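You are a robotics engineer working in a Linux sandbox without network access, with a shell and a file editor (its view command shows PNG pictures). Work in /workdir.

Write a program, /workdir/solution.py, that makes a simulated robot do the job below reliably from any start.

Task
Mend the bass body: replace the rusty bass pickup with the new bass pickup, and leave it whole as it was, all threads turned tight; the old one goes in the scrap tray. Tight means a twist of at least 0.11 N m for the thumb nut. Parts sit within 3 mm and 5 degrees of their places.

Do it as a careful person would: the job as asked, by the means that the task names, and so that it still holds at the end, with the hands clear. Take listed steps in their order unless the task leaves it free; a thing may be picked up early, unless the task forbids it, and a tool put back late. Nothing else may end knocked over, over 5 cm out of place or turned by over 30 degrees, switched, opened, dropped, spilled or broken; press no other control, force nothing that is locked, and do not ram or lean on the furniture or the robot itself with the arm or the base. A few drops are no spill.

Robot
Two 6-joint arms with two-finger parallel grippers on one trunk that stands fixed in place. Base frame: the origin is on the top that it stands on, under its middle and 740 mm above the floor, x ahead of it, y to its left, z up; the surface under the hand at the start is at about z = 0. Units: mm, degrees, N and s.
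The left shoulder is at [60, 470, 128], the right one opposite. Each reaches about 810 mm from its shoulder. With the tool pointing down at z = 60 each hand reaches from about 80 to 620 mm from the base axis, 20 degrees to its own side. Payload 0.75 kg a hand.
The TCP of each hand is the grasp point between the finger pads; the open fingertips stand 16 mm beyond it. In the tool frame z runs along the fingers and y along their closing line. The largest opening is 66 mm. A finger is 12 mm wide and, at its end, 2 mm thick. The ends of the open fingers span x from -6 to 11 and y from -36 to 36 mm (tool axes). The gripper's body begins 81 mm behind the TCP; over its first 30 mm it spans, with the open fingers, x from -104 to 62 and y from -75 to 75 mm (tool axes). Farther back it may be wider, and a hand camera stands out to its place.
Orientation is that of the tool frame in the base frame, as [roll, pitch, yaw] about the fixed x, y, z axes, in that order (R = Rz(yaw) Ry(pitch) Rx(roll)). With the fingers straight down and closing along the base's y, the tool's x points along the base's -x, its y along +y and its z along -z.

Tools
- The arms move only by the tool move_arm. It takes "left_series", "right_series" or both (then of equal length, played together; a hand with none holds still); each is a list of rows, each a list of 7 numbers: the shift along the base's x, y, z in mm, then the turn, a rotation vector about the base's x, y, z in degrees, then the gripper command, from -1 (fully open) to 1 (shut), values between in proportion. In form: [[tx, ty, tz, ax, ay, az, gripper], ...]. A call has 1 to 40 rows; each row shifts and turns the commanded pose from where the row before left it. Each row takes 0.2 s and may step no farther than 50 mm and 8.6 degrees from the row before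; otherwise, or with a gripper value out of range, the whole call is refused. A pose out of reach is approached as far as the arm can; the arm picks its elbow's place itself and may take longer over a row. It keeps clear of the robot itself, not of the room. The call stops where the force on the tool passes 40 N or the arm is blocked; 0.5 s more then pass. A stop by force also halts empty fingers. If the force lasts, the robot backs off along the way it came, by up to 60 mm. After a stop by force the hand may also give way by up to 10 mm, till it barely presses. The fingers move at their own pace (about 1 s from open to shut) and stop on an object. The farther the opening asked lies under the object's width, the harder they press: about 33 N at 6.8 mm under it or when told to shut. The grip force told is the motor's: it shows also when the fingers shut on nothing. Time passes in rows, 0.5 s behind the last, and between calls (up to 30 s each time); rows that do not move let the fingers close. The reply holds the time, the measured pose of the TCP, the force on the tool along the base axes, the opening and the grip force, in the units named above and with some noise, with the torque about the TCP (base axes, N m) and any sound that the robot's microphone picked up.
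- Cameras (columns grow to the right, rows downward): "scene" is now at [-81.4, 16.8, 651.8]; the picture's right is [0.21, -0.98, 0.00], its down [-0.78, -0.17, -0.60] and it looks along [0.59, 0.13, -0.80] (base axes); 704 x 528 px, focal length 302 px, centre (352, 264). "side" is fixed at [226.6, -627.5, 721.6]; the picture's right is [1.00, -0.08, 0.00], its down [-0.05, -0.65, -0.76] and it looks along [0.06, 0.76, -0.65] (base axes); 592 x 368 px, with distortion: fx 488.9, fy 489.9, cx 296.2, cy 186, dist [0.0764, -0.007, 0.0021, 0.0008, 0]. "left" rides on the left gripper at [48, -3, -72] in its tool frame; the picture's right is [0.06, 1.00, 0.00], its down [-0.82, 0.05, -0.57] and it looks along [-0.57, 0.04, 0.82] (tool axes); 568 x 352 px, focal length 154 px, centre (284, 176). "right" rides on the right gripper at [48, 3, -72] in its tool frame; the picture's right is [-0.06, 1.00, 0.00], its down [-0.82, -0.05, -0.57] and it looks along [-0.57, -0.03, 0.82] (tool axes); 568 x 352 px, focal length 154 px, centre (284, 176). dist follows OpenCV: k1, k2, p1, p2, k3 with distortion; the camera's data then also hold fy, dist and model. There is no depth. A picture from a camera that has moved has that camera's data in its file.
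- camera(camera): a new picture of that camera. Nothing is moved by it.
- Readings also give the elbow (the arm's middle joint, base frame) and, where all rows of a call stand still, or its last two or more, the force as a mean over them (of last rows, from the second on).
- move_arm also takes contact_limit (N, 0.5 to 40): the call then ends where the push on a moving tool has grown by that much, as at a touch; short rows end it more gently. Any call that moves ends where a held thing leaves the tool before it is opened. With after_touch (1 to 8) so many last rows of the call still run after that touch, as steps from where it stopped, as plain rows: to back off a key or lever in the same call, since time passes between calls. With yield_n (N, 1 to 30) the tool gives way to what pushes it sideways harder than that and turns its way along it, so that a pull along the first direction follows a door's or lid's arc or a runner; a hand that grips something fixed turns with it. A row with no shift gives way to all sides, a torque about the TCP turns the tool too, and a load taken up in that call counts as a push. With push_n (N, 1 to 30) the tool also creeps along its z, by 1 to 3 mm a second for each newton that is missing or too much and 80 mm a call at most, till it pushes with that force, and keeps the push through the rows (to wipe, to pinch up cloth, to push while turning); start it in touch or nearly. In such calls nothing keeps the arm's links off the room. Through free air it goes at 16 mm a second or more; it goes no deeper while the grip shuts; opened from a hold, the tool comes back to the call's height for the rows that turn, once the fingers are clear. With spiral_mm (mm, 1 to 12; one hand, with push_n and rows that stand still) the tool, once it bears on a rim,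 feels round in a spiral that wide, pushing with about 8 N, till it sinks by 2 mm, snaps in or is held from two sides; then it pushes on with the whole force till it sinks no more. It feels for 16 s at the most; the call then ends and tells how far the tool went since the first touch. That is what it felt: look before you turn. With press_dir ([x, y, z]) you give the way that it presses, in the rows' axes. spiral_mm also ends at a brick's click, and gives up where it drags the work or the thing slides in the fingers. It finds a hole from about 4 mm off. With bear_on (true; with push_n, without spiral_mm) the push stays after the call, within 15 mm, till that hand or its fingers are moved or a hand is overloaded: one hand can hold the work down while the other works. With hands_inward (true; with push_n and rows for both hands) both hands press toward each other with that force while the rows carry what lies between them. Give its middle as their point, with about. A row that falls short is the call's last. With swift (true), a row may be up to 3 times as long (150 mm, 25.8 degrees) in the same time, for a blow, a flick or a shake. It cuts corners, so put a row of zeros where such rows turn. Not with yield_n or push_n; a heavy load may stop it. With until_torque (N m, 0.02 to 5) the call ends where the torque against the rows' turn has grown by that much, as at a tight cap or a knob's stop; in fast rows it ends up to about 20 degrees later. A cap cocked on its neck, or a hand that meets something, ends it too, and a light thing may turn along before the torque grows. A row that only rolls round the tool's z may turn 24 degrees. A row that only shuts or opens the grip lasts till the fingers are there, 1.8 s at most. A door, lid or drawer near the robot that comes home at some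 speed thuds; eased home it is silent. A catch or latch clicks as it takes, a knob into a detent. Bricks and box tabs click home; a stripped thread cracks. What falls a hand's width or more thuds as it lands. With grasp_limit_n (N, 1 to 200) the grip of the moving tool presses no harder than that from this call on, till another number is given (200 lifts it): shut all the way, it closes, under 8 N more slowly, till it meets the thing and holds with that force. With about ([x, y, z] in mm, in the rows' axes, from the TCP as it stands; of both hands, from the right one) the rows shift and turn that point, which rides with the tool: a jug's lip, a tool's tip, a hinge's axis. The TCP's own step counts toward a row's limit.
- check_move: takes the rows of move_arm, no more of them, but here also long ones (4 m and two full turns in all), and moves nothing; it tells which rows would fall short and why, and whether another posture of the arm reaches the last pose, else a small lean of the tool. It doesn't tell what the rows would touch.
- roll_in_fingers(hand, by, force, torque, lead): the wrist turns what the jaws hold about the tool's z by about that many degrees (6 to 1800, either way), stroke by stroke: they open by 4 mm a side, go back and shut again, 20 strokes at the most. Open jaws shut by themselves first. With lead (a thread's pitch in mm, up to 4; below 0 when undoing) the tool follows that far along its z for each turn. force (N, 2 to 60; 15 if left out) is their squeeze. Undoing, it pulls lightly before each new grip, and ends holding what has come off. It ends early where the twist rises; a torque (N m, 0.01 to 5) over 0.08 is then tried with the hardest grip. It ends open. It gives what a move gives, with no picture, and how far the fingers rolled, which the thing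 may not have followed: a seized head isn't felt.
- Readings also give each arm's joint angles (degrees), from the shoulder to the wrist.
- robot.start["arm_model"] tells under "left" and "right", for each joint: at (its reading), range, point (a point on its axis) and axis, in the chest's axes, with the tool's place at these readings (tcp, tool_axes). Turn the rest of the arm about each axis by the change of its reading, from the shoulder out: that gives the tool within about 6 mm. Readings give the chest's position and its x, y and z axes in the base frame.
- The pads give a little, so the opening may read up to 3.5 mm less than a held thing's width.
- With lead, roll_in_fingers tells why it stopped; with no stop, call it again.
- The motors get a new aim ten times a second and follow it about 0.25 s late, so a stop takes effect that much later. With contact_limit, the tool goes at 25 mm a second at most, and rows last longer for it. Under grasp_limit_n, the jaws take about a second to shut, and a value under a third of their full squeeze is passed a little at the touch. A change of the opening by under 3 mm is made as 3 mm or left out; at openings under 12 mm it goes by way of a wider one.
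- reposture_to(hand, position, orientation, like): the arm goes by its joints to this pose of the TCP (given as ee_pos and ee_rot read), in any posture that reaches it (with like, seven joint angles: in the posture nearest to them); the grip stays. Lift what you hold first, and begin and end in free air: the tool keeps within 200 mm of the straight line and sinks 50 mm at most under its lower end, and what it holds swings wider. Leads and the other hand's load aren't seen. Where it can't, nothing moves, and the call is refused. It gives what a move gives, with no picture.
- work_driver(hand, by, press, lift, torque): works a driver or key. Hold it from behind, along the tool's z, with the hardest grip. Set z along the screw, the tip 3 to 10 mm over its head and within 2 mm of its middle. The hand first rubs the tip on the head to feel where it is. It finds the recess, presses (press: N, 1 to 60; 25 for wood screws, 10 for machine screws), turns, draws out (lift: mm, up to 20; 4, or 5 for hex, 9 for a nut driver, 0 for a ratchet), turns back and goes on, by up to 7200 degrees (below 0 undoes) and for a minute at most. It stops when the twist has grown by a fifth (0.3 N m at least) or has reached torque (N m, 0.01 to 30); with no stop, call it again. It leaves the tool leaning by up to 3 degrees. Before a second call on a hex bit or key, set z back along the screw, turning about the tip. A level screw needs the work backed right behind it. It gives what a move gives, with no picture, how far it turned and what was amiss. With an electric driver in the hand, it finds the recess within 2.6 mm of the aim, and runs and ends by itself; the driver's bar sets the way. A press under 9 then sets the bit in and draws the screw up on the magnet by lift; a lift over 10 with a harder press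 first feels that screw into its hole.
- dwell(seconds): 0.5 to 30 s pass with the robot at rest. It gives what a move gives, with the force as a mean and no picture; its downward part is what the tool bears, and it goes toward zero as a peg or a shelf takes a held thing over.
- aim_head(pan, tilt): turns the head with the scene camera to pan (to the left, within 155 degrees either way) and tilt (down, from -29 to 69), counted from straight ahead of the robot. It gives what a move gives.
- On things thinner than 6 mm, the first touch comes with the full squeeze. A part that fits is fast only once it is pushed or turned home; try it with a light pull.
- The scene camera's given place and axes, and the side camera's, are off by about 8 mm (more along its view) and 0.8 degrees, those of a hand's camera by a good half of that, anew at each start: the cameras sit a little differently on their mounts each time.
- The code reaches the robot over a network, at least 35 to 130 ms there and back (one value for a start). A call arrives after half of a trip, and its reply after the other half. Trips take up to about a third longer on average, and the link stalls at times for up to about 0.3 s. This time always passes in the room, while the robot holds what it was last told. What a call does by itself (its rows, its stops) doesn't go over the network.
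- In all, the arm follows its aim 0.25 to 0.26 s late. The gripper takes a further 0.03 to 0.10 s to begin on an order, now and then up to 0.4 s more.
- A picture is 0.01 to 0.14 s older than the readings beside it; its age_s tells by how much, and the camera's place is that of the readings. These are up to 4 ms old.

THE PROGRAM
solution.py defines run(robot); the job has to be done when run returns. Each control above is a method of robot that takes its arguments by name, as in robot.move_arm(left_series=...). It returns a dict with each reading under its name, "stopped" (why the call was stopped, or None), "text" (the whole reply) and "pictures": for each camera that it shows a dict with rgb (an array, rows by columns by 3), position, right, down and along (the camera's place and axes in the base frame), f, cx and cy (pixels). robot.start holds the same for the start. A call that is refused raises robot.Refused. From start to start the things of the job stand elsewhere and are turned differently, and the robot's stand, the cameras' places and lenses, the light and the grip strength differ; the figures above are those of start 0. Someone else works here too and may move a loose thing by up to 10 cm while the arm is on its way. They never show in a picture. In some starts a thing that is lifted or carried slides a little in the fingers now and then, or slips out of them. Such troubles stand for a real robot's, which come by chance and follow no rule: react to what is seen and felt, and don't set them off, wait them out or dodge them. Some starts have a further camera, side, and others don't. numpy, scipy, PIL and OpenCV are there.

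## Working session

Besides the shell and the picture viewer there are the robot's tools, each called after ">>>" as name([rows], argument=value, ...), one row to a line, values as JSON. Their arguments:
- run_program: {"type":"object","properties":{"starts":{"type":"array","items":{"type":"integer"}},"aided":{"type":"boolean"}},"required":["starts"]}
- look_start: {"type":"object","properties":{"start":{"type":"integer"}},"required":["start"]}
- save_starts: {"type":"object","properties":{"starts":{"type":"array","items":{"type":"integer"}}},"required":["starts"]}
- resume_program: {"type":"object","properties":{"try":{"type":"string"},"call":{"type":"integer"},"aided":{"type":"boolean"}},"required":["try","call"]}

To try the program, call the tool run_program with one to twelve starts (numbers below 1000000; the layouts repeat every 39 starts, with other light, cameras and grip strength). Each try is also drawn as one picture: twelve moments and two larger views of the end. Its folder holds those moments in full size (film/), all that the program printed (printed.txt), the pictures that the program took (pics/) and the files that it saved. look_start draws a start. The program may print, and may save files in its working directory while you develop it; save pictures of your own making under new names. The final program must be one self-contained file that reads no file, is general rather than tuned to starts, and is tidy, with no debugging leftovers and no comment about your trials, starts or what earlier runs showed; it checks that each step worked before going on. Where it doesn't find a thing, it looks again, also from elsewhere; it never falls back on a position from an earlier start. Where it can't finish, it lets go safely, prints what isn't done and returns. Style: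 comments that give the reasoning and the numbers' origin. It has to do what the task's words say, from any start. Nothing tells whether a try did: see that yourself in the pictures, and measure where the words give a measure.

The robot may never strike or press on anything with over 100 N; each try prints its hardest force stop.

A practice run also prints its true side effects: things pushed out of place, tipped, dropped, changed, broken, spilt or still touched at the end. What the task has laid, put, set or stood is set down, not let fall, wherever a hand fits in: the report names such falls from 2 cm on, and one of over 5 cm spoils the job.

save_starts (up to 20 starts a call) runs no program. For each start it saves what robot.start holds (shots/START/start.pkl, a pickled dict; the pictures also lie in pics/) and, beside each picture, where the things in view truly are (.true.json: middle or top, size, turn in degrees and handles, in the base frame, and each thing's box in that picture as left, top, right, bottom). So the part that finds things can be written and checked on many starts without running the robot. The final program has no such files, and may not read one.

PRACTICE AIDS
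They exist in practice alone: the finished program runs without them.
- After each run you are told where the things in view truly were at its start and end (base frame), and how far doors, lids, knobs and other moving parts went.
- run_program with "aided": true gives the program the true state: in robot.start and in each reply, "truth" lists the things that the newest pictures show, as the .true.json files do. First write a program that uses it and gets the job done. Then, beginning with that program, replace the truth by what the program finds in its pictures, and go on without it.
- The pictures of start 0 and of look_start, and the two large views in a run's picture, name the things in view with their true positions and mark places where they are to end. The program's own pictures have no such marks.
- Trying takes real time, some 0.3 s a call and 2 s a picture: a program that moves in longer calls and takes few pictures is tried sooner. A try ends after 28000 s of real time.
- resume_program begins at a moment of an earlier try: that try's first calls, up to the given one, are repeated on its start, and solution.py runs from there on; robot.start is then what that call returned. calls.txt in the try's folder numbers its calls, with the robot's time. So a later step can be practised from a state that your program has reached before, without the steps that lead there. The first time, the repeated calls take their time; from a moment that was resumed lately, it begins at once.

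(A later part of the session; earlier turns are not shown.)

View /workdir/runs/034_start30/film.png

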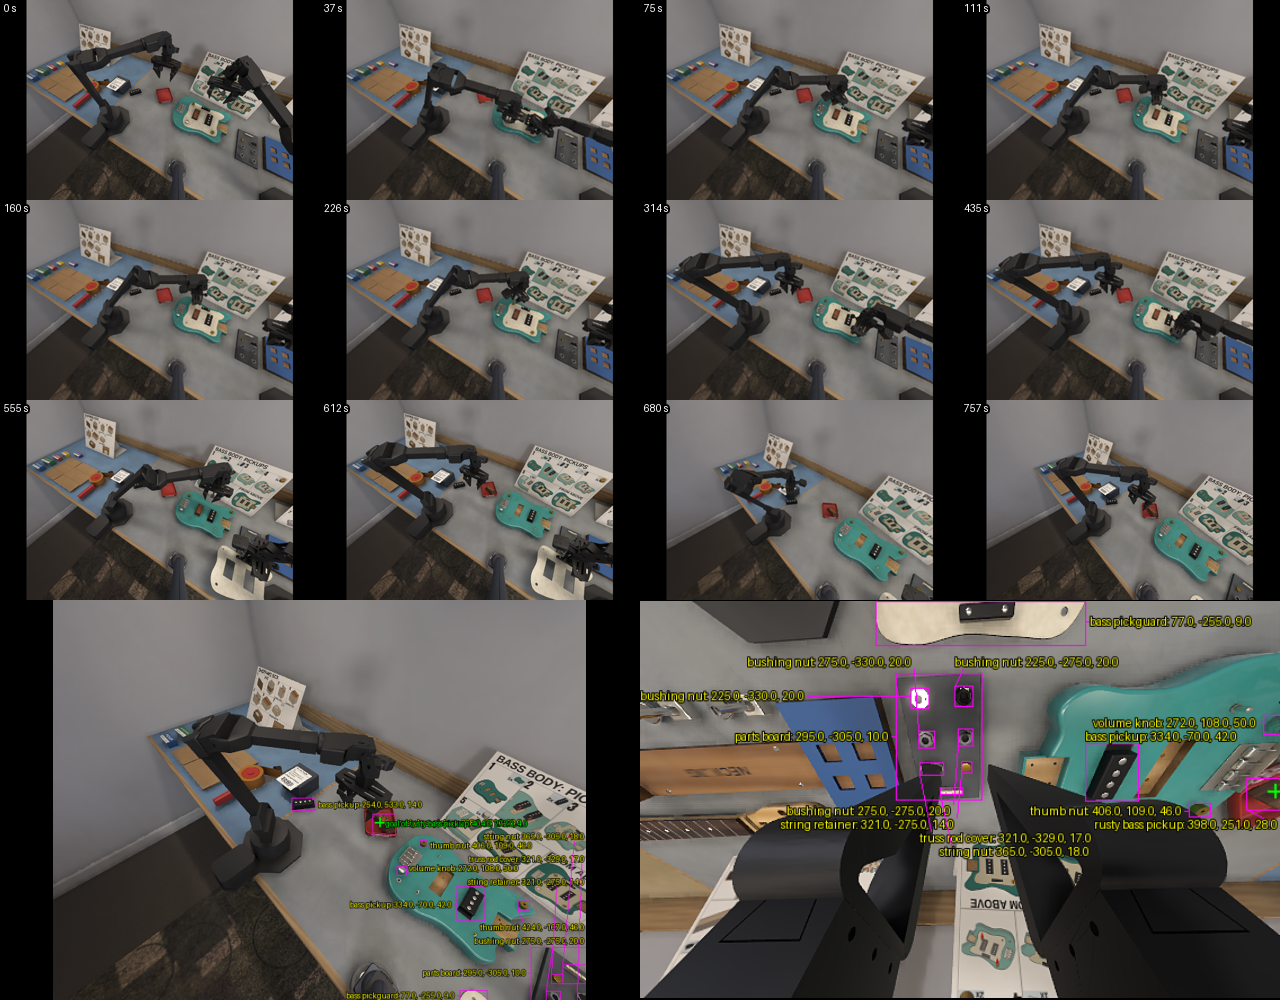

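```bash
cd /workdir && wc -l src/*.py && cat build.sh && cat src/10_geom.py src/20_parts.py
```

```text
  187 src/10_geom.py
  113 src/20_parts.py
  171 src/30_vision.py
  276 src/40_arm.py
  192 src/50_cell.py
  579 src/60_job.py
 1518 total
#!/bin/sh
cd /workdir; if [ $# -gt 0 ]; then cat src/*.py dev/harness.py "$@" > solution.py; else cat src/*.py > solution.py; fi; python3 -m py_compile solution.py
"""Replace the rusty pickup of a bass body, and put the body together again.

The knob, the two thumb nuts and the pickguard come off, the pickups are changed, and all goes
back in reverse. The parts have under a millimetre of play and the hands are read some
millimetres off, so every fine move is taken from what the hand's camera sees of the body.
"""
import itertools

import cv2
import numpy as np
from scipy.interpolate import CubicSpline
from scipy.spatial.transform import Rotation as Rot

inv, norm = np.linalg.inv, np.linalg.norm


class Mishap(Exception):
    """Something went amiss that another try may mend."""


class Trouble(Exception):
    """A step cannot be done."""


# --------------------------------------------------------------------------
# Poses: 4 x 4 matrices, in mm and degrees
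# --------------------------------------------------------------------------

def twist(x):
    """The pose that shifts by x[:3] and turns by the rotation vector x[3:]."""
    T = np.eye(4)
    T[:3, :3] = cv2.Rodrigues(np.radians(np.asarray(x[3:6], float)))[0]
    T[:3, 3] = x[:3]
    return T


def at(x=0.0, y=0.0, z=0.0, yaw=0.0):
    return twist([x, y, z, 0, 0, yaw])


def apart(A, B):
    """The shift and turn, in base axes, that take pose B to pose A."""
    turn = Rot.from_matrix(A[:3, :3] @ B[:3, :3].T).as_rotvec(degrees=True)
    return np.r_[A[:3, 3] - B[:3, 3], turn]


def nudged(T, x):
    """Pose T shifted, and turned about its own origin, in base axes."""
    N = twist([0, 0, 0, *x[3:]]) @ T
    N[:3, 3] = T[:3, 3] + x[:3]
    return N


def carry(T, points):
    return np.asarray(points, float) @ T[:3, :3].T + T[:3, 3]


def yaw_of(T):
    return np.degrees(np.arctan2(T[1, 0], T[0, 0]))


def level(T, z):
    """Pose T laid flat at height z."""
    return at(*T[:2, 3], z, yaw_of(T))


def aside(A, B):
    """How far two poses lie apart, as seen from above."""
    return norm(A[:2, 3] - B[:2, 3])


def wrap(angle):
    return (angle + 180) % 360 - 180


def unit(v):
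    return v / (norm(v, axis=-1, keepdims=True) + 1e-12)


DOWN = np.diag([-1.0, 1.0, -1.0, 1.0])   # fingers down, closing along y, camera toward -x


# --------------------------------------------------------------------------
# Shapes that are looked for in the pictures
# --------------------------------------------------------------------------

def rect(x, y, dx, dy):
    return np.array([[-1, -1], [1, -1], [1, 1], [-1, 1]]) * [dx / 2, dy / 2] + [x, y]


def ring(x, y, r, n=24):
    a = np.arange(n) * 2 * np.pi / n
    return np.c_[x + r * np.cos(a), y + r * np.sin(a)]


def curve(points, n):
    """A smooth closed curve through the points, as n corners."""
    p = np.reshape(points, (-1, 2))
    p = np.vstack([p, p[:1]])
    return CubicSpline(np.linspace(0, 1, len(p)), p, bc_type="periodic")(np.arange(n) / n)


def pick(image, uv):
    """The image's values at the pixels nearest to uv."""
    col = np.clip(np.round(uv[..., 0]), 0, image.shape[1] - 1).astype(int)
    row = np.clip(np.round(uv[..., 1]), 0, image.shape[0] - 1).astype(int)
    return image[row, col]


class Prism:
    """An anticlockwise polygon drawn up from z0 to z1 and grown by `rounded` all round.

    `step` is the mix of red, green and blue that rises across its outline going outward (zeros:
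    any change; None: the prism only hides things). Without `foot`, the lower edge isn't used.
    """

    def __init__(self, corners, z0, z1, step, rounded=0.0, foot=True, hides=True, spacing=3.0, holes=()):
        self.corners = np.asarray(corners, float)
        self.z0, self.z1, self.step = z0, z1, step
        self.rounded, self.foot, self.hides, self.spacing = rounded, foot, hides, spacing
        # The distance from the polygon, in cells of half a millimetre.
        self.origin = self.corners.min(0) - 20
        cells = [np.int32(np.round((p - self.origin) * 2)) for p in (self.corners, *holes)]
        plan = np.ones(cells[0].max(0)[::-1] + 40, np.uint8)
        cv2.fillPoly(plan, cells[:1], 0)
        cv2.fillPoly(plan, cells[1:], 1)
        self.plan = cv2.distanceTransform(plan, cv2.DIST_L2, 5) / 2
        self.sides = np.roll(self.corners, -1, 0) - self.corners
        count = np.maximum(1, np.round(norm(self.sides, axis=1) / spacing)).astype(int)
        side_of = np.repeat(np.arange(len(count)), count)
        along = np.concatenate([(np.arange(n) + 0.5) / n for n in count])
        marks = self.corners[side_of] + along[:, None] * self.sides[side_of]
        solid = self.distance(marks) < 1 - rounded
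        self.marks, self.side_of = marks[solid], side_of[solid]

    def distance(self, points):
        return pick(self.plan, (points[..., :2] - self.origin) * 2) - self.rounded

    def outline(self, eye):
        """Points and tangents of the outline as seen from `eye`, which is above the prism."""
        to_eye = eye[:2] - self.corners
        facing = self.sides[:, 1] * to_eye[:, 0] - self.sides[:, 0] * to_eye[:, 1] > 0
        low = facing[self.side_of]
        keep = ~low | self.foot
        points = [np.c_[self.marks, np.where(low, self.z0, self.z1)][keep]]
        tangents = [np.c_[unit(self.sides)[self.side_of], np.zeros(len(low))][keep]]
        n = int((self.z1 - self.z0) / self.spacing)
        for i in np.flatnonzero(facing != np.roll(facing, 1)) if n else ():
            z = self.z0 + (np.arange(n) + 0.5) / n * (self.z1 - self.z0)
            points.append(np.c_[np.tile(self.corners[i], (n, 1)), z])
            tangents.append(np.tile([0, 0, -1.0 if facing[i] else 1.0], (n, 1)))
        points, tangents = np.vstack(points), np.vstack(tangents)
        return points + self.rounded * unit(np.cross(tangents, eye - points)), tangents

    def covers(self, eye, points, margin=1.5):
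        """Which points lie behind this prism, or nearly so, as seen from `eye`."""
        hidden = np.zeros(points.shape[:-1], bool)
        way = eye - points
        for z in np.linspace(self.z0, self.z1 + self.rounded, 2 + int((self.z1 - self.z0) / 3)):
            t = (z - points[..., 2]) / np.maximum(way[..., 2], 1e-3)
            near = self.distance(points + t[..., None] * way) < margin
            hidden |= near & (z > points[..., 2] + 0.5) & (t < 1)
        return hidden


class Sign:
    """A part's top, `z` above its underside, as a pattern to be searched for over a wide area.

    `tone` mixes the logarithms of red, green and blue, which makes it proof against the
    light's strength and colour. `patches` are polygons with their tone, amid a `margin` of 0.
    The pattern repeats after a turn of `period` degrees and is drawn in cells of `cell` mm.
    """

    def __init__(self, tone, z, patches, margin, period, cell):
        self.tone, self.z, self.cell = np.float32(tone), z, cell
        self.radius = norm(patches[0][0], axis=1).max()
        half, self.patterns = int((self.radius + margin) / cell) + 1, []
        for yaw in np.arange(0, period, 7.5):
            tones, area = np.zeros((2, 8 * half + 4, 8 * half + 4), np.float32)   # four times as fine
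            for corners, value in patches:
                cells = np.int32(np.round(corners @ at(yaw=yaw)[:2, :2].T * 4 / cell + 4 * half + 1.5))
                cv2.fillPoly(tones, [cells], value)
                cv2.fillPoly(area, [cells], 1)
                cv2.polylines(area, [cells], True, 1, int(8 * margin / cell) + 1)
            tones, area = (cv2.resize(a, None, fx=0.25, fy=0.25, interpolation=cv2.INTER_AREA)
                           for a in (tones, area))
            self.patterns.append((yaw, tones, area / area.sum()))

# --------------------------------------------------------------------------
# The parts. Their sizes are measured on hand-camera pictures from many sides.
# The body's frame lies on the table, midway between the pickups, y toward the
# bridge. Every other part's frame lies in the middle of its underside.
# --------------------------------------------------------------------------

DARK, BRIGHT, ANY = [1 / 3] * 3, [-1 / 3] * 3, [0, 0, 0]
TEAL, ON_TEAL, BRASS, RED = [0.8, -0.8, 0], [-1, 0, 0], [-0.3, 0, 1], [-0.5, 1, 0]

BODY_TOP, CAVITY_FLOOR, GUARD_THICK = 40.0, 28.0, 2.5
GUARD_TOP = BODY_TOP + GUARD_THICK
CAVITIES = [(0, 40), (0, -40)]
STUDS = [(68.1, 81.1), (-72.0, -77.2)]
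SHAFT = (-82.1, 73.0)
REST = (66.1, -3.0)             # the thumb rest on the pickguard, its only handle
STUD_TOP, SHAFT_TOP, PICKUP_TOP = 50.0, 56.0, 55.0
THREAD_TOP, PITCH = 47.6, 0.8   # a nut slips this far down its stud before the thread begins
POCKET, POCKET_FLOOR = (0, -130), 28.0      # where the neck would sit
TRAY_FLOOR = 4.0
# Small parts wait on the body's flat top, 10 mm or more from its edge and from the pickguard.
KNOB_BAY, NUT_BAYS = (-60, 138), [(72, 135), (90, -138)]

BODY_LINE = [
    -42.3, 174.4, -68.0, 165.7, -92.1, 153.2, -112.1, 135.9, -123.9, 112.6, -126.1, 85.6,
    -124.1, 59.6, -117.1, 34.5, -107.4, 12.4, -102.4, -6.4, -101.2, -27.5, -102.6, -53.4,
    -106.1, -76.6, -109.1, -94.1, -106.4, -108.0, -99.6, -119.2, -89.4, -126.3, -73.9, -120.8,
    -55.5, -118.1, -38.8, -122.0, -20.9, -119.0, 0.9, -123.5, 24.4, -125.6, 43.4, -129.3,
    57.3, -136.2, 70.0, -146.3, 83.1, -156.4, 90.9, -162.8, 94.3, -163.6, 102.2, -158.8,
    107.8, -149.1, 111.2, -133.1, 109.0, -111.4, 105.1, -89.5, 98.7, -67.7, 92.3, -43.3,
    92.5, -15.3, 98.1, 13.6, 106.7, 40.7, 118.0, 63.7, 126.0, 85.3, 126.4, 109.2,
    120.0, 132.9, 109.3, 150.2, 95.8, 161.4, 77.7, 169.4, 53.8, 174.5, 29.7, 177.6,
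    8.7, 179.0, -15.3, 178.5]
GUARD_LINE = [
    -106.6, 56.2, -103.9, 42.8, -101.2, 29.3, -97.6, 16.2, -93.4, 3.1, -90.1, -10.4,
    -89.1, -24.3, -90.1, -38.1, -91.4, -51.8, -91.4, -65.4, -90.3, -79.0, -87.3, -92.3,
    -77.0, -101.5, -63.3, -102.8, -49.8, -101.8, -37.0, -96.9, -23.6, -94.3, -9.9, -94.5,
    3.9, -94.3, 17.6, -94.5, 31.1, -95.8, 39.2, -106.8, 50.4, -115.3, 63.3, -120.6,
    77.2, -117.9, 84.0, -104.7, 86.0, -91.0, 86.8, -77.2, 85.8, -63.5, 83.5, -49.9,
    81.4, -36.4, 80.6, -22.8, 81.2, -9.2, 82.5, 4.2, 84.0, 17.6, 85.2, 31.2,
    86.4, 44.9, 88.2, 58.5, 88.3, 72.3, 84.1, 85.1, 75.2, 94.0, 63.9, 99.7,
    50.6, 101.7, 36.8, 100.6, 23.4, 97.8, 9.9, 95.3, -3.6, 94.6, -16.9, 95.9,
    -30.2, 98.2, -43.8, 100.5, -57.6, 101.4, -70.9, 100.0, -83.7, 96.3, -95.6, 90.1,
    -103.8, 81.5, -107.5, 69.7]


def dot(corners, z, step):
    """A flat mark that hides nothing."""
    return Prism(corners, z, z, step, hides=False)


WINDOWS = [rect(*c, 76, 36) for c in CAVITIES]
BODY = [Prism(curve(BODY_LINE, 200), 5.8, 34.4, TEAL, rounded=5.6, spacing=9, holes=[rect(*POCKET, 71, 73)]),
        Prism(rect(0, 142.4, 71.7, 50), 41.5, 42.1, ON_TEAL),                   # bridge plate
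        Prism(rect(0, 165, 72, 6), 42, 55, None),                               # its back wall
        Prism(rect(0, 134, 68, 12), 42, 51, None),                              # its saddles
        Prism(ring(-88.1, 127.0, 7.7, 6), 42, 42, ON_TEAL),                     # jack
        dot(ring(-88.1, 127.0, 2.9, 10), 42, DARK)] + [dot(rect(*c, 93.6, 35.6), BODY_TOP, DARK) for c in CAVITIES]
GUARD = [Prism(curve(GUARD_LINE, 224), GUARD_THICK, GUARD_THICK, ON_TEAL, spacing=9, holes=WINDOWS),
         Prism(rect(*REST, 11, 54.7), 3.4, 16.4, DARK)] + [dot(w, GUARD_THICK, DARK) for w in WINDOWS]
PICKUP = [Prism(rect(0, 0, 70.2, 30.2), 2, 23.8, DARK, rounded=2, foot=False),  # cover
          Prism(rect(0, 0, 92, 34), 0, 11.3, DARK)]                             # flange
POLES = [dot(ring(x, 0, 4.85, 10), 26.9, BRIGHT) for x in (-27, -9, 9, 27)]
NUT = [Prism(ring(0, 0, 9.55), 0.3, 10.5, BRASS), dot(ring(0, 0, 2.5, 10), 11, [0.5, 0.5, 0])]
KNOB = [Prism(ring(0, 0, 10.5), 0.4, 18.4, ANY), dot(ring(0, 0, 10.2), 18.4, ANY)]
TRAY = [Prism(rect(0, 0, 108, 128), 1, 24, RED, spacing=6, hides=False)]

GREY = [1 / 3] * 3
BASS_SIGN = Sign([-1, 1.5, -0.5], 35, [(curve(BODY_LINE, 80), 1), (curve(GUARD_LINE, 80), 0.2)], 25, 360, 6)
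GUARD_SIGN = Sign(GREY, GUARD_THICK, [(curve(GUARD_LINE, 80), 1), (rect(*REST, 11, 55), -1)]
                  + [(w, 0) for w in WINDOWS], 15, 360, 4)
TRAY_SIGN = Sign([1, -1, 0], 18, [(rect(0, 0, 110, 130), 1)], 20, 180, 4)
NEW_SIGN = Sign(GREY, 26.5, [(rect(0, 0, 74, 34), -1)] + [(p.corners, 0.3) for p in POLES], 2, 180, 2)
OLD_SIGN = Sign([0, 2, -2], 26, [(rect(0, 0, 68, 28), 1)], 10, 180, 2)
NUT_SIGN = Sign([0.5, 0.5, -1], 9, [(ring(0, 0, 10), 1)], 6, 1, 1.5)
KNOB_SIGN = Sign([1, -1, 0], 19, [(ring(0, 0, 10.5), 1)], 6, 1, 1.5)

# Straight edges of one finger in the tool frame, y counted from the jaw's face;
# the other finger is its mirror image. The last figure is the number of marks.
FINGER_EDGES = [
    (18.52, 24.40, -35.32, 8.69, 2.82, 14.34, 16), (4.95, -0.14, 15.96, -1.74, -0.22, 15.59, 6),
    (-2.34, 0.07, 13.59, -25.03, 6.33, -49.11, 16), (6.87, 5.14, -28.67, 9.39, 6.16, -41.05, 6),
    (9.67, 6.18, -42.96, 16.88, 7.14, -50.70, 6), (15.18, 7.55, -55.65, 4.17, 7.45, -55.64, 6)]
FINGER_SHADE = [(6.5, 0, 16.5), (-3.4, 0, 16), (-26, 6.6, -52), (-26, 8, -70), (22, 60, -62),
                (23, 60, -42), (23, 30, -42), (18.5, 24.4, -35.3)]
TIP = 16.0                      # the fingertips beyond the TCP
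WIDEST = 66.0


class Thing:
    """A part, with its pose in the frame of what bears it: the table (None), a part or an arm.

    The fingertips take it at `hold`, in its own frame, and the jaws then read `width`.
    A `seated` part is at its `seat` on the body; any other may have been moved since it was seen.
    While it is off, it waits at its `bay`: a support and a pose on that.
    """

    def __init__(self, name, prisms, sign, hold=None, width=0.0, seat=None, bay=None):
        self.name, self.prisms, self.sign, self.hold, self.width = name, prisms, sign, hold, width
        self.seat, self.bay = seat, bay
        self.height = max(p.z1 + p.rounded for p in prisms)
        self.round = len(sign.patterns) == 1
        self.on, self.local, self.seated = None, None, False
        self.false_leads = []       # places where it seemed to be, but not on a closer look
        self.misfits = 0            # how often it wouldn't go in

    @property
    def pose(self):
        return self.local if self.on is None else self.on.pose @ self.local

    def put(self, pose, on, seated=False):
        self.on, self.seated = on, seated
        self.local = pose if on is None else inv(on.pose) @ pose
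```

```bash
cd /workdir && cat src/30_vision.py
```

```text
# --------------------------------------------------------------------------
# Seeing: outlines of known shapes are fitted to the edges in a picture
# --------------------------------------------------------------------------

class Picture:
    def __init__(self, data):
        self.rgb = np.asarray(data["rgb"], np.float32)
        self.f, self.centre = data["f"], np.array([data["cx"], data["cy"]]) - 0.5
        self.pose = at(*data["position"])
        axes = np.array([data["right"], data["down"], data["along"]]).T
        self.pose[:3, :3] = Rot.from_matrix(axes).as_matrix()
        self.masked = np.zeros(self.rgb.shape[:2], np.uint8)
        self.sure = False       # the bass in it has told the camera's pose
        self.amiss = False      # the bass should show in it, and doesn't

    def project(self, points):
        p = carry(inv(self.pose), points)
        return p[..., :2] / np.maximum(p[..., 2:], 0.5) * self.f + self.centre

    def shows(self, uv):
        size = np.array(self.masked.shape[::-1])
        return (uv > 3).all(-1) & (uv < size - 4).all(-1) & (pick(self.masked, uv) == 0)

    def marks(self, points, tangents):
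        """Where outline points fall in the picture, and which way is outward there."""
        uv = self.project(points)
        along = unit(self.project(points + 0.05 * tangents) - uv)
        return uv, along[..., ::-1] * [-1, 1]

    def edges(self, uv, outward, steps, reach):
        """How far outward of each mark its edge lies (px), and how strong that edge is."""
        s = np.arange(-reach - 1.5, reach + 1.51, 0.5)
        profile = 0
        for aside in (-1, 0, 1):
            grid = (uv + aside * outward[:, ::-1] * [1, -1])[:, None] + s[:, None] * outward[:, None]
            profile = profile + cv2.remap(self.rgb, grid.astype(np.float32), None, cv2.INTER_CUBIC,
                                          borderMode=cv2.BORDER_REPLICATE) / 3
        slope = (profile[:, 4:] + profile[:, 3:-1] - profile[:, 1:-3] - profile[:, :-4]) / 2
        rise = rises(slope, steps[:, None])
        before, here, after, s = rise[:, :-2], rise[:, 1:-1], rise[:, 2:], s[3:-3]
        merit = np.sqrt(np.maximum(here, 0)) * ((here >= before) & (here > after))
        best = np.arange(len(uv)), (merit * np.exp(-0.5 * (s / reach) ** 2)).argmax(1)
        a, b, c, found = before[best], here[best], after[best], merit[best] > 0
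        return s[best[1]] + found * 0.25 * (a - c) / np.minimum(a - 2 * b + c, -1e-6), b * found

    def fit(self, outline, pivot, sigma, reaches):
        """The motion of an outline about `pivot` that lays it on the picture's edges.

        `outline(motion)` gives the points, tangents and steps in view after a motion; `sigma` says
        how far each of the six parts of the motion may be expected to go. Returns the motion and,
        for each mark, whether it then lies on an edge.
        """
        x, hits, back = np.zeros(6), np.zeros(0, bool), inv(pivot)
        stiff = 1 / np.maximum(sigma, 1e-3) ** 2
        for reach in reaches:
            motion = pivot @ twist(x) @ back
            points, tangents, steps = outline(motion)
            if len(points) < 6:
                return motion, np.zeros(0, bool)
            uv, outward = self.marks(points, tangents)
            offset, strength = self.edges(uv, outward, steps, reach)
            local = carry(back @ inv(motion), points)
            # Grain makes edges of up to some 6 levels; from 25 on an edge is sure.
            trust = np.clip((strength - 6) / 19, 0, 1)

            def miss(x):
                return ((self.project(carry(pivot @ twist(x), local)) - uv) * outward).sum(1) - offset

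            slopes = np.array([(miss(x + 0.01 * e) - miss(x)) * 100 for e in np.eye(6)]).T
            for scale in np.array([0.8, 0.5, 0.3, 0.25]) * reach:
                r = miss(x)
                w = trust / (1 + (r / scale) ** 2) ** 2 / (0.15 * reach) ** 2
                x = x - np.linalg.solve(slopes.T * w @ slopes + np.diag(stiff),
                                        slopes.T @ (w * r) + stiff * x)
            hits = (np.abs(miss(x)) < 0.9) & (strength > 9)
        return pivot @ twist(x) @ back, hits

    def outline(self, things, others, motion):
        """The marks of `things` after `motion` that neither they nor `others` hide."""
        solids = [(t, p, motion @ t.pose) for t in things for p in t.prisms]
        screens = solids + [(t, p, t.pose) for t in others if t not in things for p in t.prisms]
        screens = [(t, p, inv(T)) for t, p, T in screens if p.hides]
        eye, found = self.pose[:3, 3], []
        for thing, prism, T in solids:
            if prism.step is None:
                continue
            points, tangents = prism.outline(carry(inv(T), eye))
            points, tangents = carry(T, points), tangents @ T[:3, :3].T
            seen = self.shows(self.project(points))
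            for owner, screen, back in screens:
                if screen is not prism and seen.any():
                    seen &= ~screen.covers(carry(back, eye), carry(back, points))
            found.append(np.c_[points, tangents, np.tile(prism.step, (len(seen), 1))][seen])
        return np.hsplit(np.vstack(found), 3)

    def fit_things(self, things, others, pivot, sigma, reaches):
        return self.fit(lambda motion: self.outline(things, others, motion), pivot, sigma, reaches)

    def merits(self, points, tangents, steps, blur):
        """A rough measure of how well each of many sets of marks lies on edges."""
        soft = cv2.GaussianBlur(self.rgb, (0, 0), blur)
        uv, outward = self.marks(points, tangents)
        rise = rises(pick(soft, uv + 1.5 * blur * outward) - pick(soft, uv - 1.5 * blur * outward), steps)
        return (np.clip(rise, -50, 50) * self.shows(uv)).mean(-1)

    def from_above(self, centre, z, half, cell):
        """The plane at height z around `centre`: its points, their colours and which are seen."""
        ticks = np.arange(-half, half + cell, cell)
        x, y = np.meshgrid(centre[0] + ticks, centre[1] + ticks)
        points = np.dstack([x, y, np.full_like(x, z)])
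        uv = self.project(points)
        return points, cv2.remap(self.rgb, uv.astype(np.float32), None, cv2.INTER_LINEAR), self.shows(uv)

    def search(self, sign, centre, floor, half, screens=()):
        """The four likeliest poses of a part that lies on `floor` near `centre`, with their scores."""
        points, colours, seen = self.from_above(centre, floor + sign.z, half + sign.radius, sign.cell)
        for thing in screens:
            back = inv(thing.pose)
            for prism in thing.prisms:
                if prism.hides:
                    seen &= ~prism.covers(carry(back, self.pose[:3, 3]), carry(back, points), 3)
        seen = np.float32(seen)
        tones, scores = np.log(colours + 10) @ sign.tone * seen, []
        for _, pattern, area in sign.patterns:
            sums = [cv2.filter2D(image, -1, kernel * area, borderType=cv2.BORDER_CONSTANT) for image, kernel in (
                (seen, 1), (seen, pattern), (seen, pattern ** 2), (tones, 1), (tones ** 2, 1), (tones, pattern))]
            p, pp, t, tt, pt = sums[1:] / np.maximum(sums[0], 0.01)
            # The correlation over what is seen. It is damped where little is seen, and where the
            # tone varies by less than light and shade make it.
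            spreads = (np.abs(pp - p * p) + 0.02) * (np.abs(tt - t * t) + 0.15 ** 2)
            scores.append((pt - p * t) / np.sqrt(spreads) * np.clip(sums[0] / 0.6, 0, 1))
        best, turn, found = np.max(scores, 0), np.argmax(scores, 0), []
        for _ in range(4):
            cell = np.unravel_index(best.argmax(), best.shape)
            found.append((best[cell], at(*points[cell][:2], floor, sign.patterns[turn[cell]][0])))
            best[norm(points - points[cell], axis=2) < sign.radius] = -1
        return found


def rises(change, steps):
    return np.where(np.any(steps, -1), (change * steps).sum(-1), np.sqrt((change ** 2).mean(-1)))


def share(hits):
    return hits.mean() if len(hits) else 0.0


def find_mount(picture, tool, gap):
    """Where a hand's camera sits in the tool frame, by the fingers in its picture; None if unsure.

    The mount is off by up to a centimetre, which is several times the play of the parts.
    """
    points, tangents = [], []
    for side, (*ends, n) in itertools.product((1, -1), FINGER_EDGES):
        a, b = (np.reshape(ends, (2, 3)) + [0, gap / 2, 0]) * [1, side, 1]
        points.append(np.linspace(a, b, n))
        tangents.append(np.tile(unit(b - a) * side, (n, 1)))
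    points, tangents = carry(tool, np.vstack(points)), np.vstack(tangents) @ tool[:3, :3].T
    steps, shift = np.tile(DARK, (len(points), 1)), np.zeros(3)
    for pitch, n, blur in ((2.5, 6, 4.0), (1.0, 3, 2.0), (0.4, 2, 1.0)):
        shifts = shift + pitch * np.array(list(itertools.product(range(-n, n + 1), repeat=3)))
        shift = shifts[picture.merits(points + shifts[:, None], tangents, steps, blur).argmax()]
    # A black shape looks 0.3 px thinner than it is, as the brightness scale isn't linear.
    to_eye = picture.pose[:3, 3] - points - shift
    points = points + shift + (0.3 / picture.f * (to_eye @ picture.pose[:3, 2])[:, None]
                               * unit(np.cross(tangents, to_eye)))
    motion, hits = picture.fit(lambda M: (carry(M, points), tangents @ M[:3, :3].T, steps),
                               picture.pose, [3, 3, 3, 0.4, 0.4, 0.4], (4, 3, 2, 2))
    return inv(motion @ at(*shift) @ tool) @ picture.pose if share(hits) > 0.8 else None
```

```bash
cd /workdir && cat src/40_arm.py
```

```text
# --------------------------------------------------------------------------
# An arm: what it reads, where it truly is, and how to bring it somewhere
# --------------------------------------------------------------------------

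JOINTS = [0, 1, 3, 4, 5, 6]     # the third of the seven listed joints doesn't move
# Measured by stepping the arm to and fro, in degrees from shoulder to wrist: how far a joint's
# aim must lead before friction lets it go. Each joint also wanders by about WANDER.
STICK = np.array([0.15, 0.7, 0.3, 0.05, 0.08, 0.1])
WANDER = 0.2
GIVE = np.array([0.19] * 3 + [0.8] * 3)   # degrees a joint yields to 1 N m
DROOP = 4.5                               # degrees the shoulder sinks for each metre of reach
SHOULDER, ELBOW, ROLL = 1, 2, 5


class Arm:
    def __init__(self, cell, name):
        self.cell, self.name = cell, name
        start = cell.robot.start
        model, chest = start["arm_model"][name], at(*start["chest position"])
        chest[:3, :3] = np.transpose(start["chest axes"])
        self.q0, self.limits = np.array(model["at"])[JOINTS], np.array(model["range"])[JOINTS]
        self.points = carry(chest, np.array(model["point"])[JOINTS])
        self.axes = unit(np.array(model["axis"])[JOINTS] @ chest[:3, :3].T)
        tool = at(*model["tcp"])
        tool[:3, :3] = Rot.from_matrix(np.transpose(model["tool_axes"])).as_matrix()
        self.tool0 = chest @ tool
        self.shoulder = self.points[1]
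        self.offsets = np.zeros(6)      # true joint angles minus read ones
        self.rest_error = np.zeros(6)   # what the last picture showed beyond these offsets
        self.sag = np.zeros(6)          # a joint's aim minus its angle, friction aside
        self.side = np.zeros(6)         # the way that each joint last went
        self.fresh = True               # the sag is yet to be learnt
        self.adrift = False             # the robot has changed the aim, which it doesn't report
        self.opening, self.mount, self.has_looked = WIDEST, None, False
        self.take(start)
        self.handed = np.sign(self.slopes[5, ROLL])
        self.aim = DOWN.copy()          # the commanded pose, which the rows step on from
        self.aim[:3, 3] = self.read[:3, 3]

    def forward(self, q):
        """The tool's pose at these joint angles, and its change per degree of each joint."""
        T, axes, points = np.eye(4), [], []
        for axis, point, angle in zip(self.axes, self.points, q - self.q0):
            axes.append(T[:3, :3] @ axis)
            points.append(carry(T, point))
            turn = twist([0, 0, 0, *(axis * angle)])
            turn[:3, 3] = point - turn[:3, :3] @ point
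            T = T @ turn
        T = T @ self.tool0
        return T, np.vstack([np.radians(np.cross(axes, T[:3, 3] - points)).T, np.transpose(axes)])

    def inverse(self, pose, q):
        for _ in range(40):
            T, slopes = self.forward(q)
            step = np.linalg.solve(slopes.T @ slopes + 1e-3 * np.eye(6), slopes.T @ apart(pose, T))
            q = q + step / max(1.0, np.abs(step).max() / 15)
            q[:ROLL] = np.clip(q[:ROLL], *self.limits[:ROLL].T)
            if np.abs(step).max() < 1e-3:
                break
        q[ROLL] = wrap(q[ROLL])
        return q

    def take(self, reply):
        """Take in the readings of a reply."""
        self.read = at(*reply[self.name + "_ee_pos"])
        self.read[:3, :3] = Rot.from_euler("xyz", reply[self.name + "_ee_rot"], degrees=True).as_matrix()
        # The pose is read more finely than the joint angles are.
        self.q = self.inverse(self.read, np.array(reply[self.name + "_joint angles"])[JOINTS])
        self.gap = reply[self.name + "_finger_gap"]
        self.force = np.array(reply[self.name + "_ft_force"])
        self.torque = reply[self.name + "_wrist_torque"][2]
        self.reckon()

    def reckon(self):
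        self.modelled, self.slopes = self.forward(self.q + self.offsets)
        self.pose = nudged(self.modelled, self.rest_error)

    def joints_for(self, target):
        """The joint readings at which the tool truly is at `target`."""
        return self.inverse(nudged(target, -self.rest_error), self.q + self.offsets) - self.offsets

    def reaches(self, target):
        """A nearly straight arm can't correct its height, so 22 degrees of elbow are kept."""
        q = self.joints_for(target)
        miss = apart(nudged(self.forward(q + self.offsets)[0], self.rest_error), target)
        return norm(miss) < 0.5 and q[ELBOW] > 22 and abs(q[ROLL]) < 170

    def leaned(self, target, axis=None):
        """`target`, with the fingers leaning outward about their tips as far as the reach needs."""
        best = np.cross(unit((target[:3, 3] - self.shoulder) * [1, 1, 0]), [0, 0, 1])
        axis = best if axis is None else axis * np.sign(axis @ best)
        for lean in range(0, 46, 3):
            pose = nudged(target @ at(z=TIP), np.r_[0, 0, 0, lean * axis]) @ at(z=-TIP)
            if self.reaches(pose):
                return pose
        return target

    def play(self, path, **options):
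        """Play a row for each aim in `path`; returns whether a stop that `options` ask for ended it."""
        grip = float(np.clip(1 - 2 * self.opening / WIDEST, -1, 1))
        for first in range(0, len(path), 40):
            aims = [self.aim] + path[first:first + 40]
            rows = [[*map(float, apart(b, a)), grip] for a, b in zip(aims, aims[1:])]
            reply = self.cell.call("move_arm", **{self.name + "_series": rows}, **options)
            self.aim = aims[-1]
            if reply["stopped"]:        # the robot then aims the arm so that it stays where it is
                self.aim, self.adrift = self.aim_for(self.q, 0), True
            thing = self.load
            if thing and self.gap < thing.width - 5:
                self.cell.lose(thing)
                raise Mishap(f"the {thing.name} slipped out of the fingers")
            if reply["stopped"]:
                if not options:
                    raise Mishap(f"the {self.name} arm {reply['stopped']}")
                return True
        return False

    def aim_for(self, q, side, torques=0):
        """The aim at which the joints, each coming from its `side`, read q and exert these torques."""
        lead = self.sag + STICK * side + GIVE * torques
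        lead[SHOULDER] += DROOP * (np.degrees(self.forward(q)[1][2, SHOULDER]) / 1000 + 0.4)
        return self.forward(q + lead)[0]

    def line(self, start, end, pace):
        """Aims along a straight line, `pace` mm apart, with the wrist kept off its roll stops."""
        roll = self.inverse(end, self.q)[ROLL] - self.inverse(start, self.q)[ROLL]
        roll *= np.sign(self.slopes[3:, ROLL] @ self.pose[:3, 2])
        way = apart(end @ at(yaw=-roll), start)
        turn = norm(way[3:] + roll * start[:3, 2])
        n = int(max(norm(way[:3]) / pace, turn / min(7.5, pace / 2))) + 1
        return [nudged(start, way * s) @ at(yaw=roll * s) for s in np.arange(1, n + 1) / n]

    def move(self, q, side, pace):
        """Bring the joints to the readings q in free air, each from its `side`, and learn their sag."""
        self.aim_at(self.aim_for(q, side), pace)
        if self.adrift:
            self.aim, self.adrift = self.aim_for(self.q, side), np.abs(q - self.q).max() > 1
        else:
            # Once the sag is known, half of a miss is taken up; the other half is as likely the wander.
            self.sag = np.clip(self.sag + (1 if self.fresh else 0.5) * (q - self.q), -5, 5)
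        self.side, self.fresh = side, False

    def go(self, target, pace=25.0):
        if not self.reaches(target):
            raise Mishap(f"the {self.name} arm doesn't reach {target[:3, 3].round()}")
        q = self.joints_for(target)
        self.move(q, np.where(np.abs(q - self.q) > WANDER, np.sign(q - self.q), self.side), pace)

    def rise_to(self, height, pace=8.0):
        """Lift the fingertips, or the underside of what they hold, to within 4 mm of this height or above."""
        target = self.leaned(at(z=height - self.lowest) @ self.pose)
        for _ in range(5):
            if self.lowest > height - 4:
                return
            self.go(target, pace)
        raise Mishap(f"the {self.name} hand doesn't rise")

    def aim_at(self, aim, pace=2.0, **options):
        return self.play(self.line(self.aim, aim, pace) + [aim] * 2, **options)

    def dip(self, depth):
        """Lower the tool by the shoulder alone, which keeps it steadiest sideways."""
        q = self.inverse(self.aim, self.q)
        q[SHOULDER] += -depth / self.slopes[2, SHOULDER] + STICK[SHOULDER] * (1 - self.side[SHOULDER])
        self.side[SHOULDER] = 1
        self.aim_at(self.forward(q)[0])

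    def touch_down(self, drop):
        """Dip by `drop`, and on until something bears the tool; friction alone reads up to 5 N."""
        self.dip(drop)
        for _ in range(8):
            before = self.tips
            if self.force[2] > 10:
                return
            self.dip(2)
            if self.force[2] > 6 and self.tips > before - 1:
                return
        raise Mishap(f"the {self.name} hand finds no ground")

    def before_dip(self, target, depth):
        """The pose from which a dip of `depth` ends at `target`."""
        return nudged(target, self.slopes[:, SHOULDER] * depth / self.slopes[2, SHOULDER])

    def bear(self, force):
        """Press straight down with this force (pull, below 0); a free tool goes about 1 mm for 1 N."""
        torques = -force * np.degrees(self.slopes[2]) / 1000
        self.side = np.sign(torques.round(1))
        self.aim_at(self.aim_for(self.q, self.side, torques), 3)

    def comes_up(self):
        """Whether what the jaws hold follows a pull of 8 N. From 13 N on, the whole bass would."""
        start = self.tips
        for pull in (2, 4, 5, 6, 8, 10):
            self.bear(-pull)
            if self.force[2] < -8:
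                break
            if self.tips > start + 5:
                return True
        self.bear(0)
        return False

    def feel(self):
        """Let the robot feel round for the hole; 3 mm is twice what the hand misses its aim by."""
        if not self.play([self.aim] * 3, push_n=6, spiral_mm=3, press_dir=[0, 0, -1]):
            # A search that runs out leaves the aim up to 15 mm aside; a stop at a touch brings it back.
            self.aim_at(at(z=-8) @ self.aim, contact_limit=1)
            self.aim, self.adrift = self.aim_for(self.q, 0), True

    @property
    def wound(self):
        """The wrist's roll, counted anticlockwise as seen from above (the arms are mirror images)."""
        return self.q[ROLL] * self.handed

    def wound_to(self, wound, pose, grip):
        """A round thing's pose, turned so that the wrist is wound so far when it holds it by `grip`."""
        return pose @ at(yaw=wound - self.joints_for(pose @ grip)[ROLL] * self.handed)

    def wind(self, to, pace=22.0, **options):
        """Turn the wrist alone until it is wound so far."""
        return self.roll(to - self.wound, pace, **options)

    def roll(self, by, pace=22.0, **options):
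        n = int(abs(by) / pace) + 1
        path = [self.aim @ at(yaw=-by * s) for s in np.arange(1, n + 1) / n]
        return self.play(path + path[-1:], **options)

    def settle(self, target, sideways=1.0, upward=1.5, lean=2.0, turn=1.5, about=TIP, slack=0.0):
        """Edge the tool to within these bounds of `target`, taken at `about` mm along the fingers.

        The shoulder sticks the most, so it is left where it is, at the cost of a little lean.
        Where a dip follows, the tool may be `slack` higher or lower along the dip's way.
        """
        weight = 1 / np.array([sideways, sideways, upward, lean, lean, turn])
        for _ in range(12):
            slopes = self.slopes.copy()
            slopes[:3] += np.radians(np.cross(slopes[3:].T, self.pose[:3, 2] * about)).T
            error = apart(target @ at(z=about), self.pose @ at(z=about))
            error -= slopes[:, SHOULDER] / slopes[2, SHOULDER] * np.clip(error[2], -slack, slack)
            if max(map(norm, np.split(error * weight, [2, 3, 5]))) < 1:
                return
            free = np.arange(6) != SHOULDER
            step = np.zeros(6)
            step[free] = np.linalg.lstsq(slopes[:, free] * weight[:, None], error * weight, rcond=None)[0]
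            if np.abs((error - slopes @ step) * weight).max() > 0.7:
                step = np.linalg.solve(slopes, error)
            side = np.where(np.abs(step) > 0.04, np.sign(step), self.side) * (step != 0)
            self.move(self.q + step, side, 4)

    def jaws(self, opening):
        rows = 3 + int(abs(self.gap - opening) / 12)    # 66 mm take a second, and start late
        self.opening = opening
        self.play([self.aim] * rows)

    @property
    def load(self):
        return next((thing for thing in self.cell.things if thing.on is self), None)

    @property
    def tips(self):
        """The fingertips' height."""
        return (self.pose @ at(z=TIP))[2, 3]

    @property
    def lowest(self):
        return self.load.pose[2, 3] if self.load else self.tips

    def picture(self):
        picture = self.cell.picture(self.name)
        picture.pose = self.pose @ self.mount
        for side in (1, -1):
            shade = (np.array(FINGER_SHADE) + [0, self.gap / 2, 0]) * [1, side, 1]
            cv2.fillPoly(picture.masked, [picture.project(carry(self.pose, shade)).round().astype(np.int32)], 1)
        picture.masked = cv2.dilate(picture.masked, np.ones((5, 5), np.uint8))
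        return picture
```

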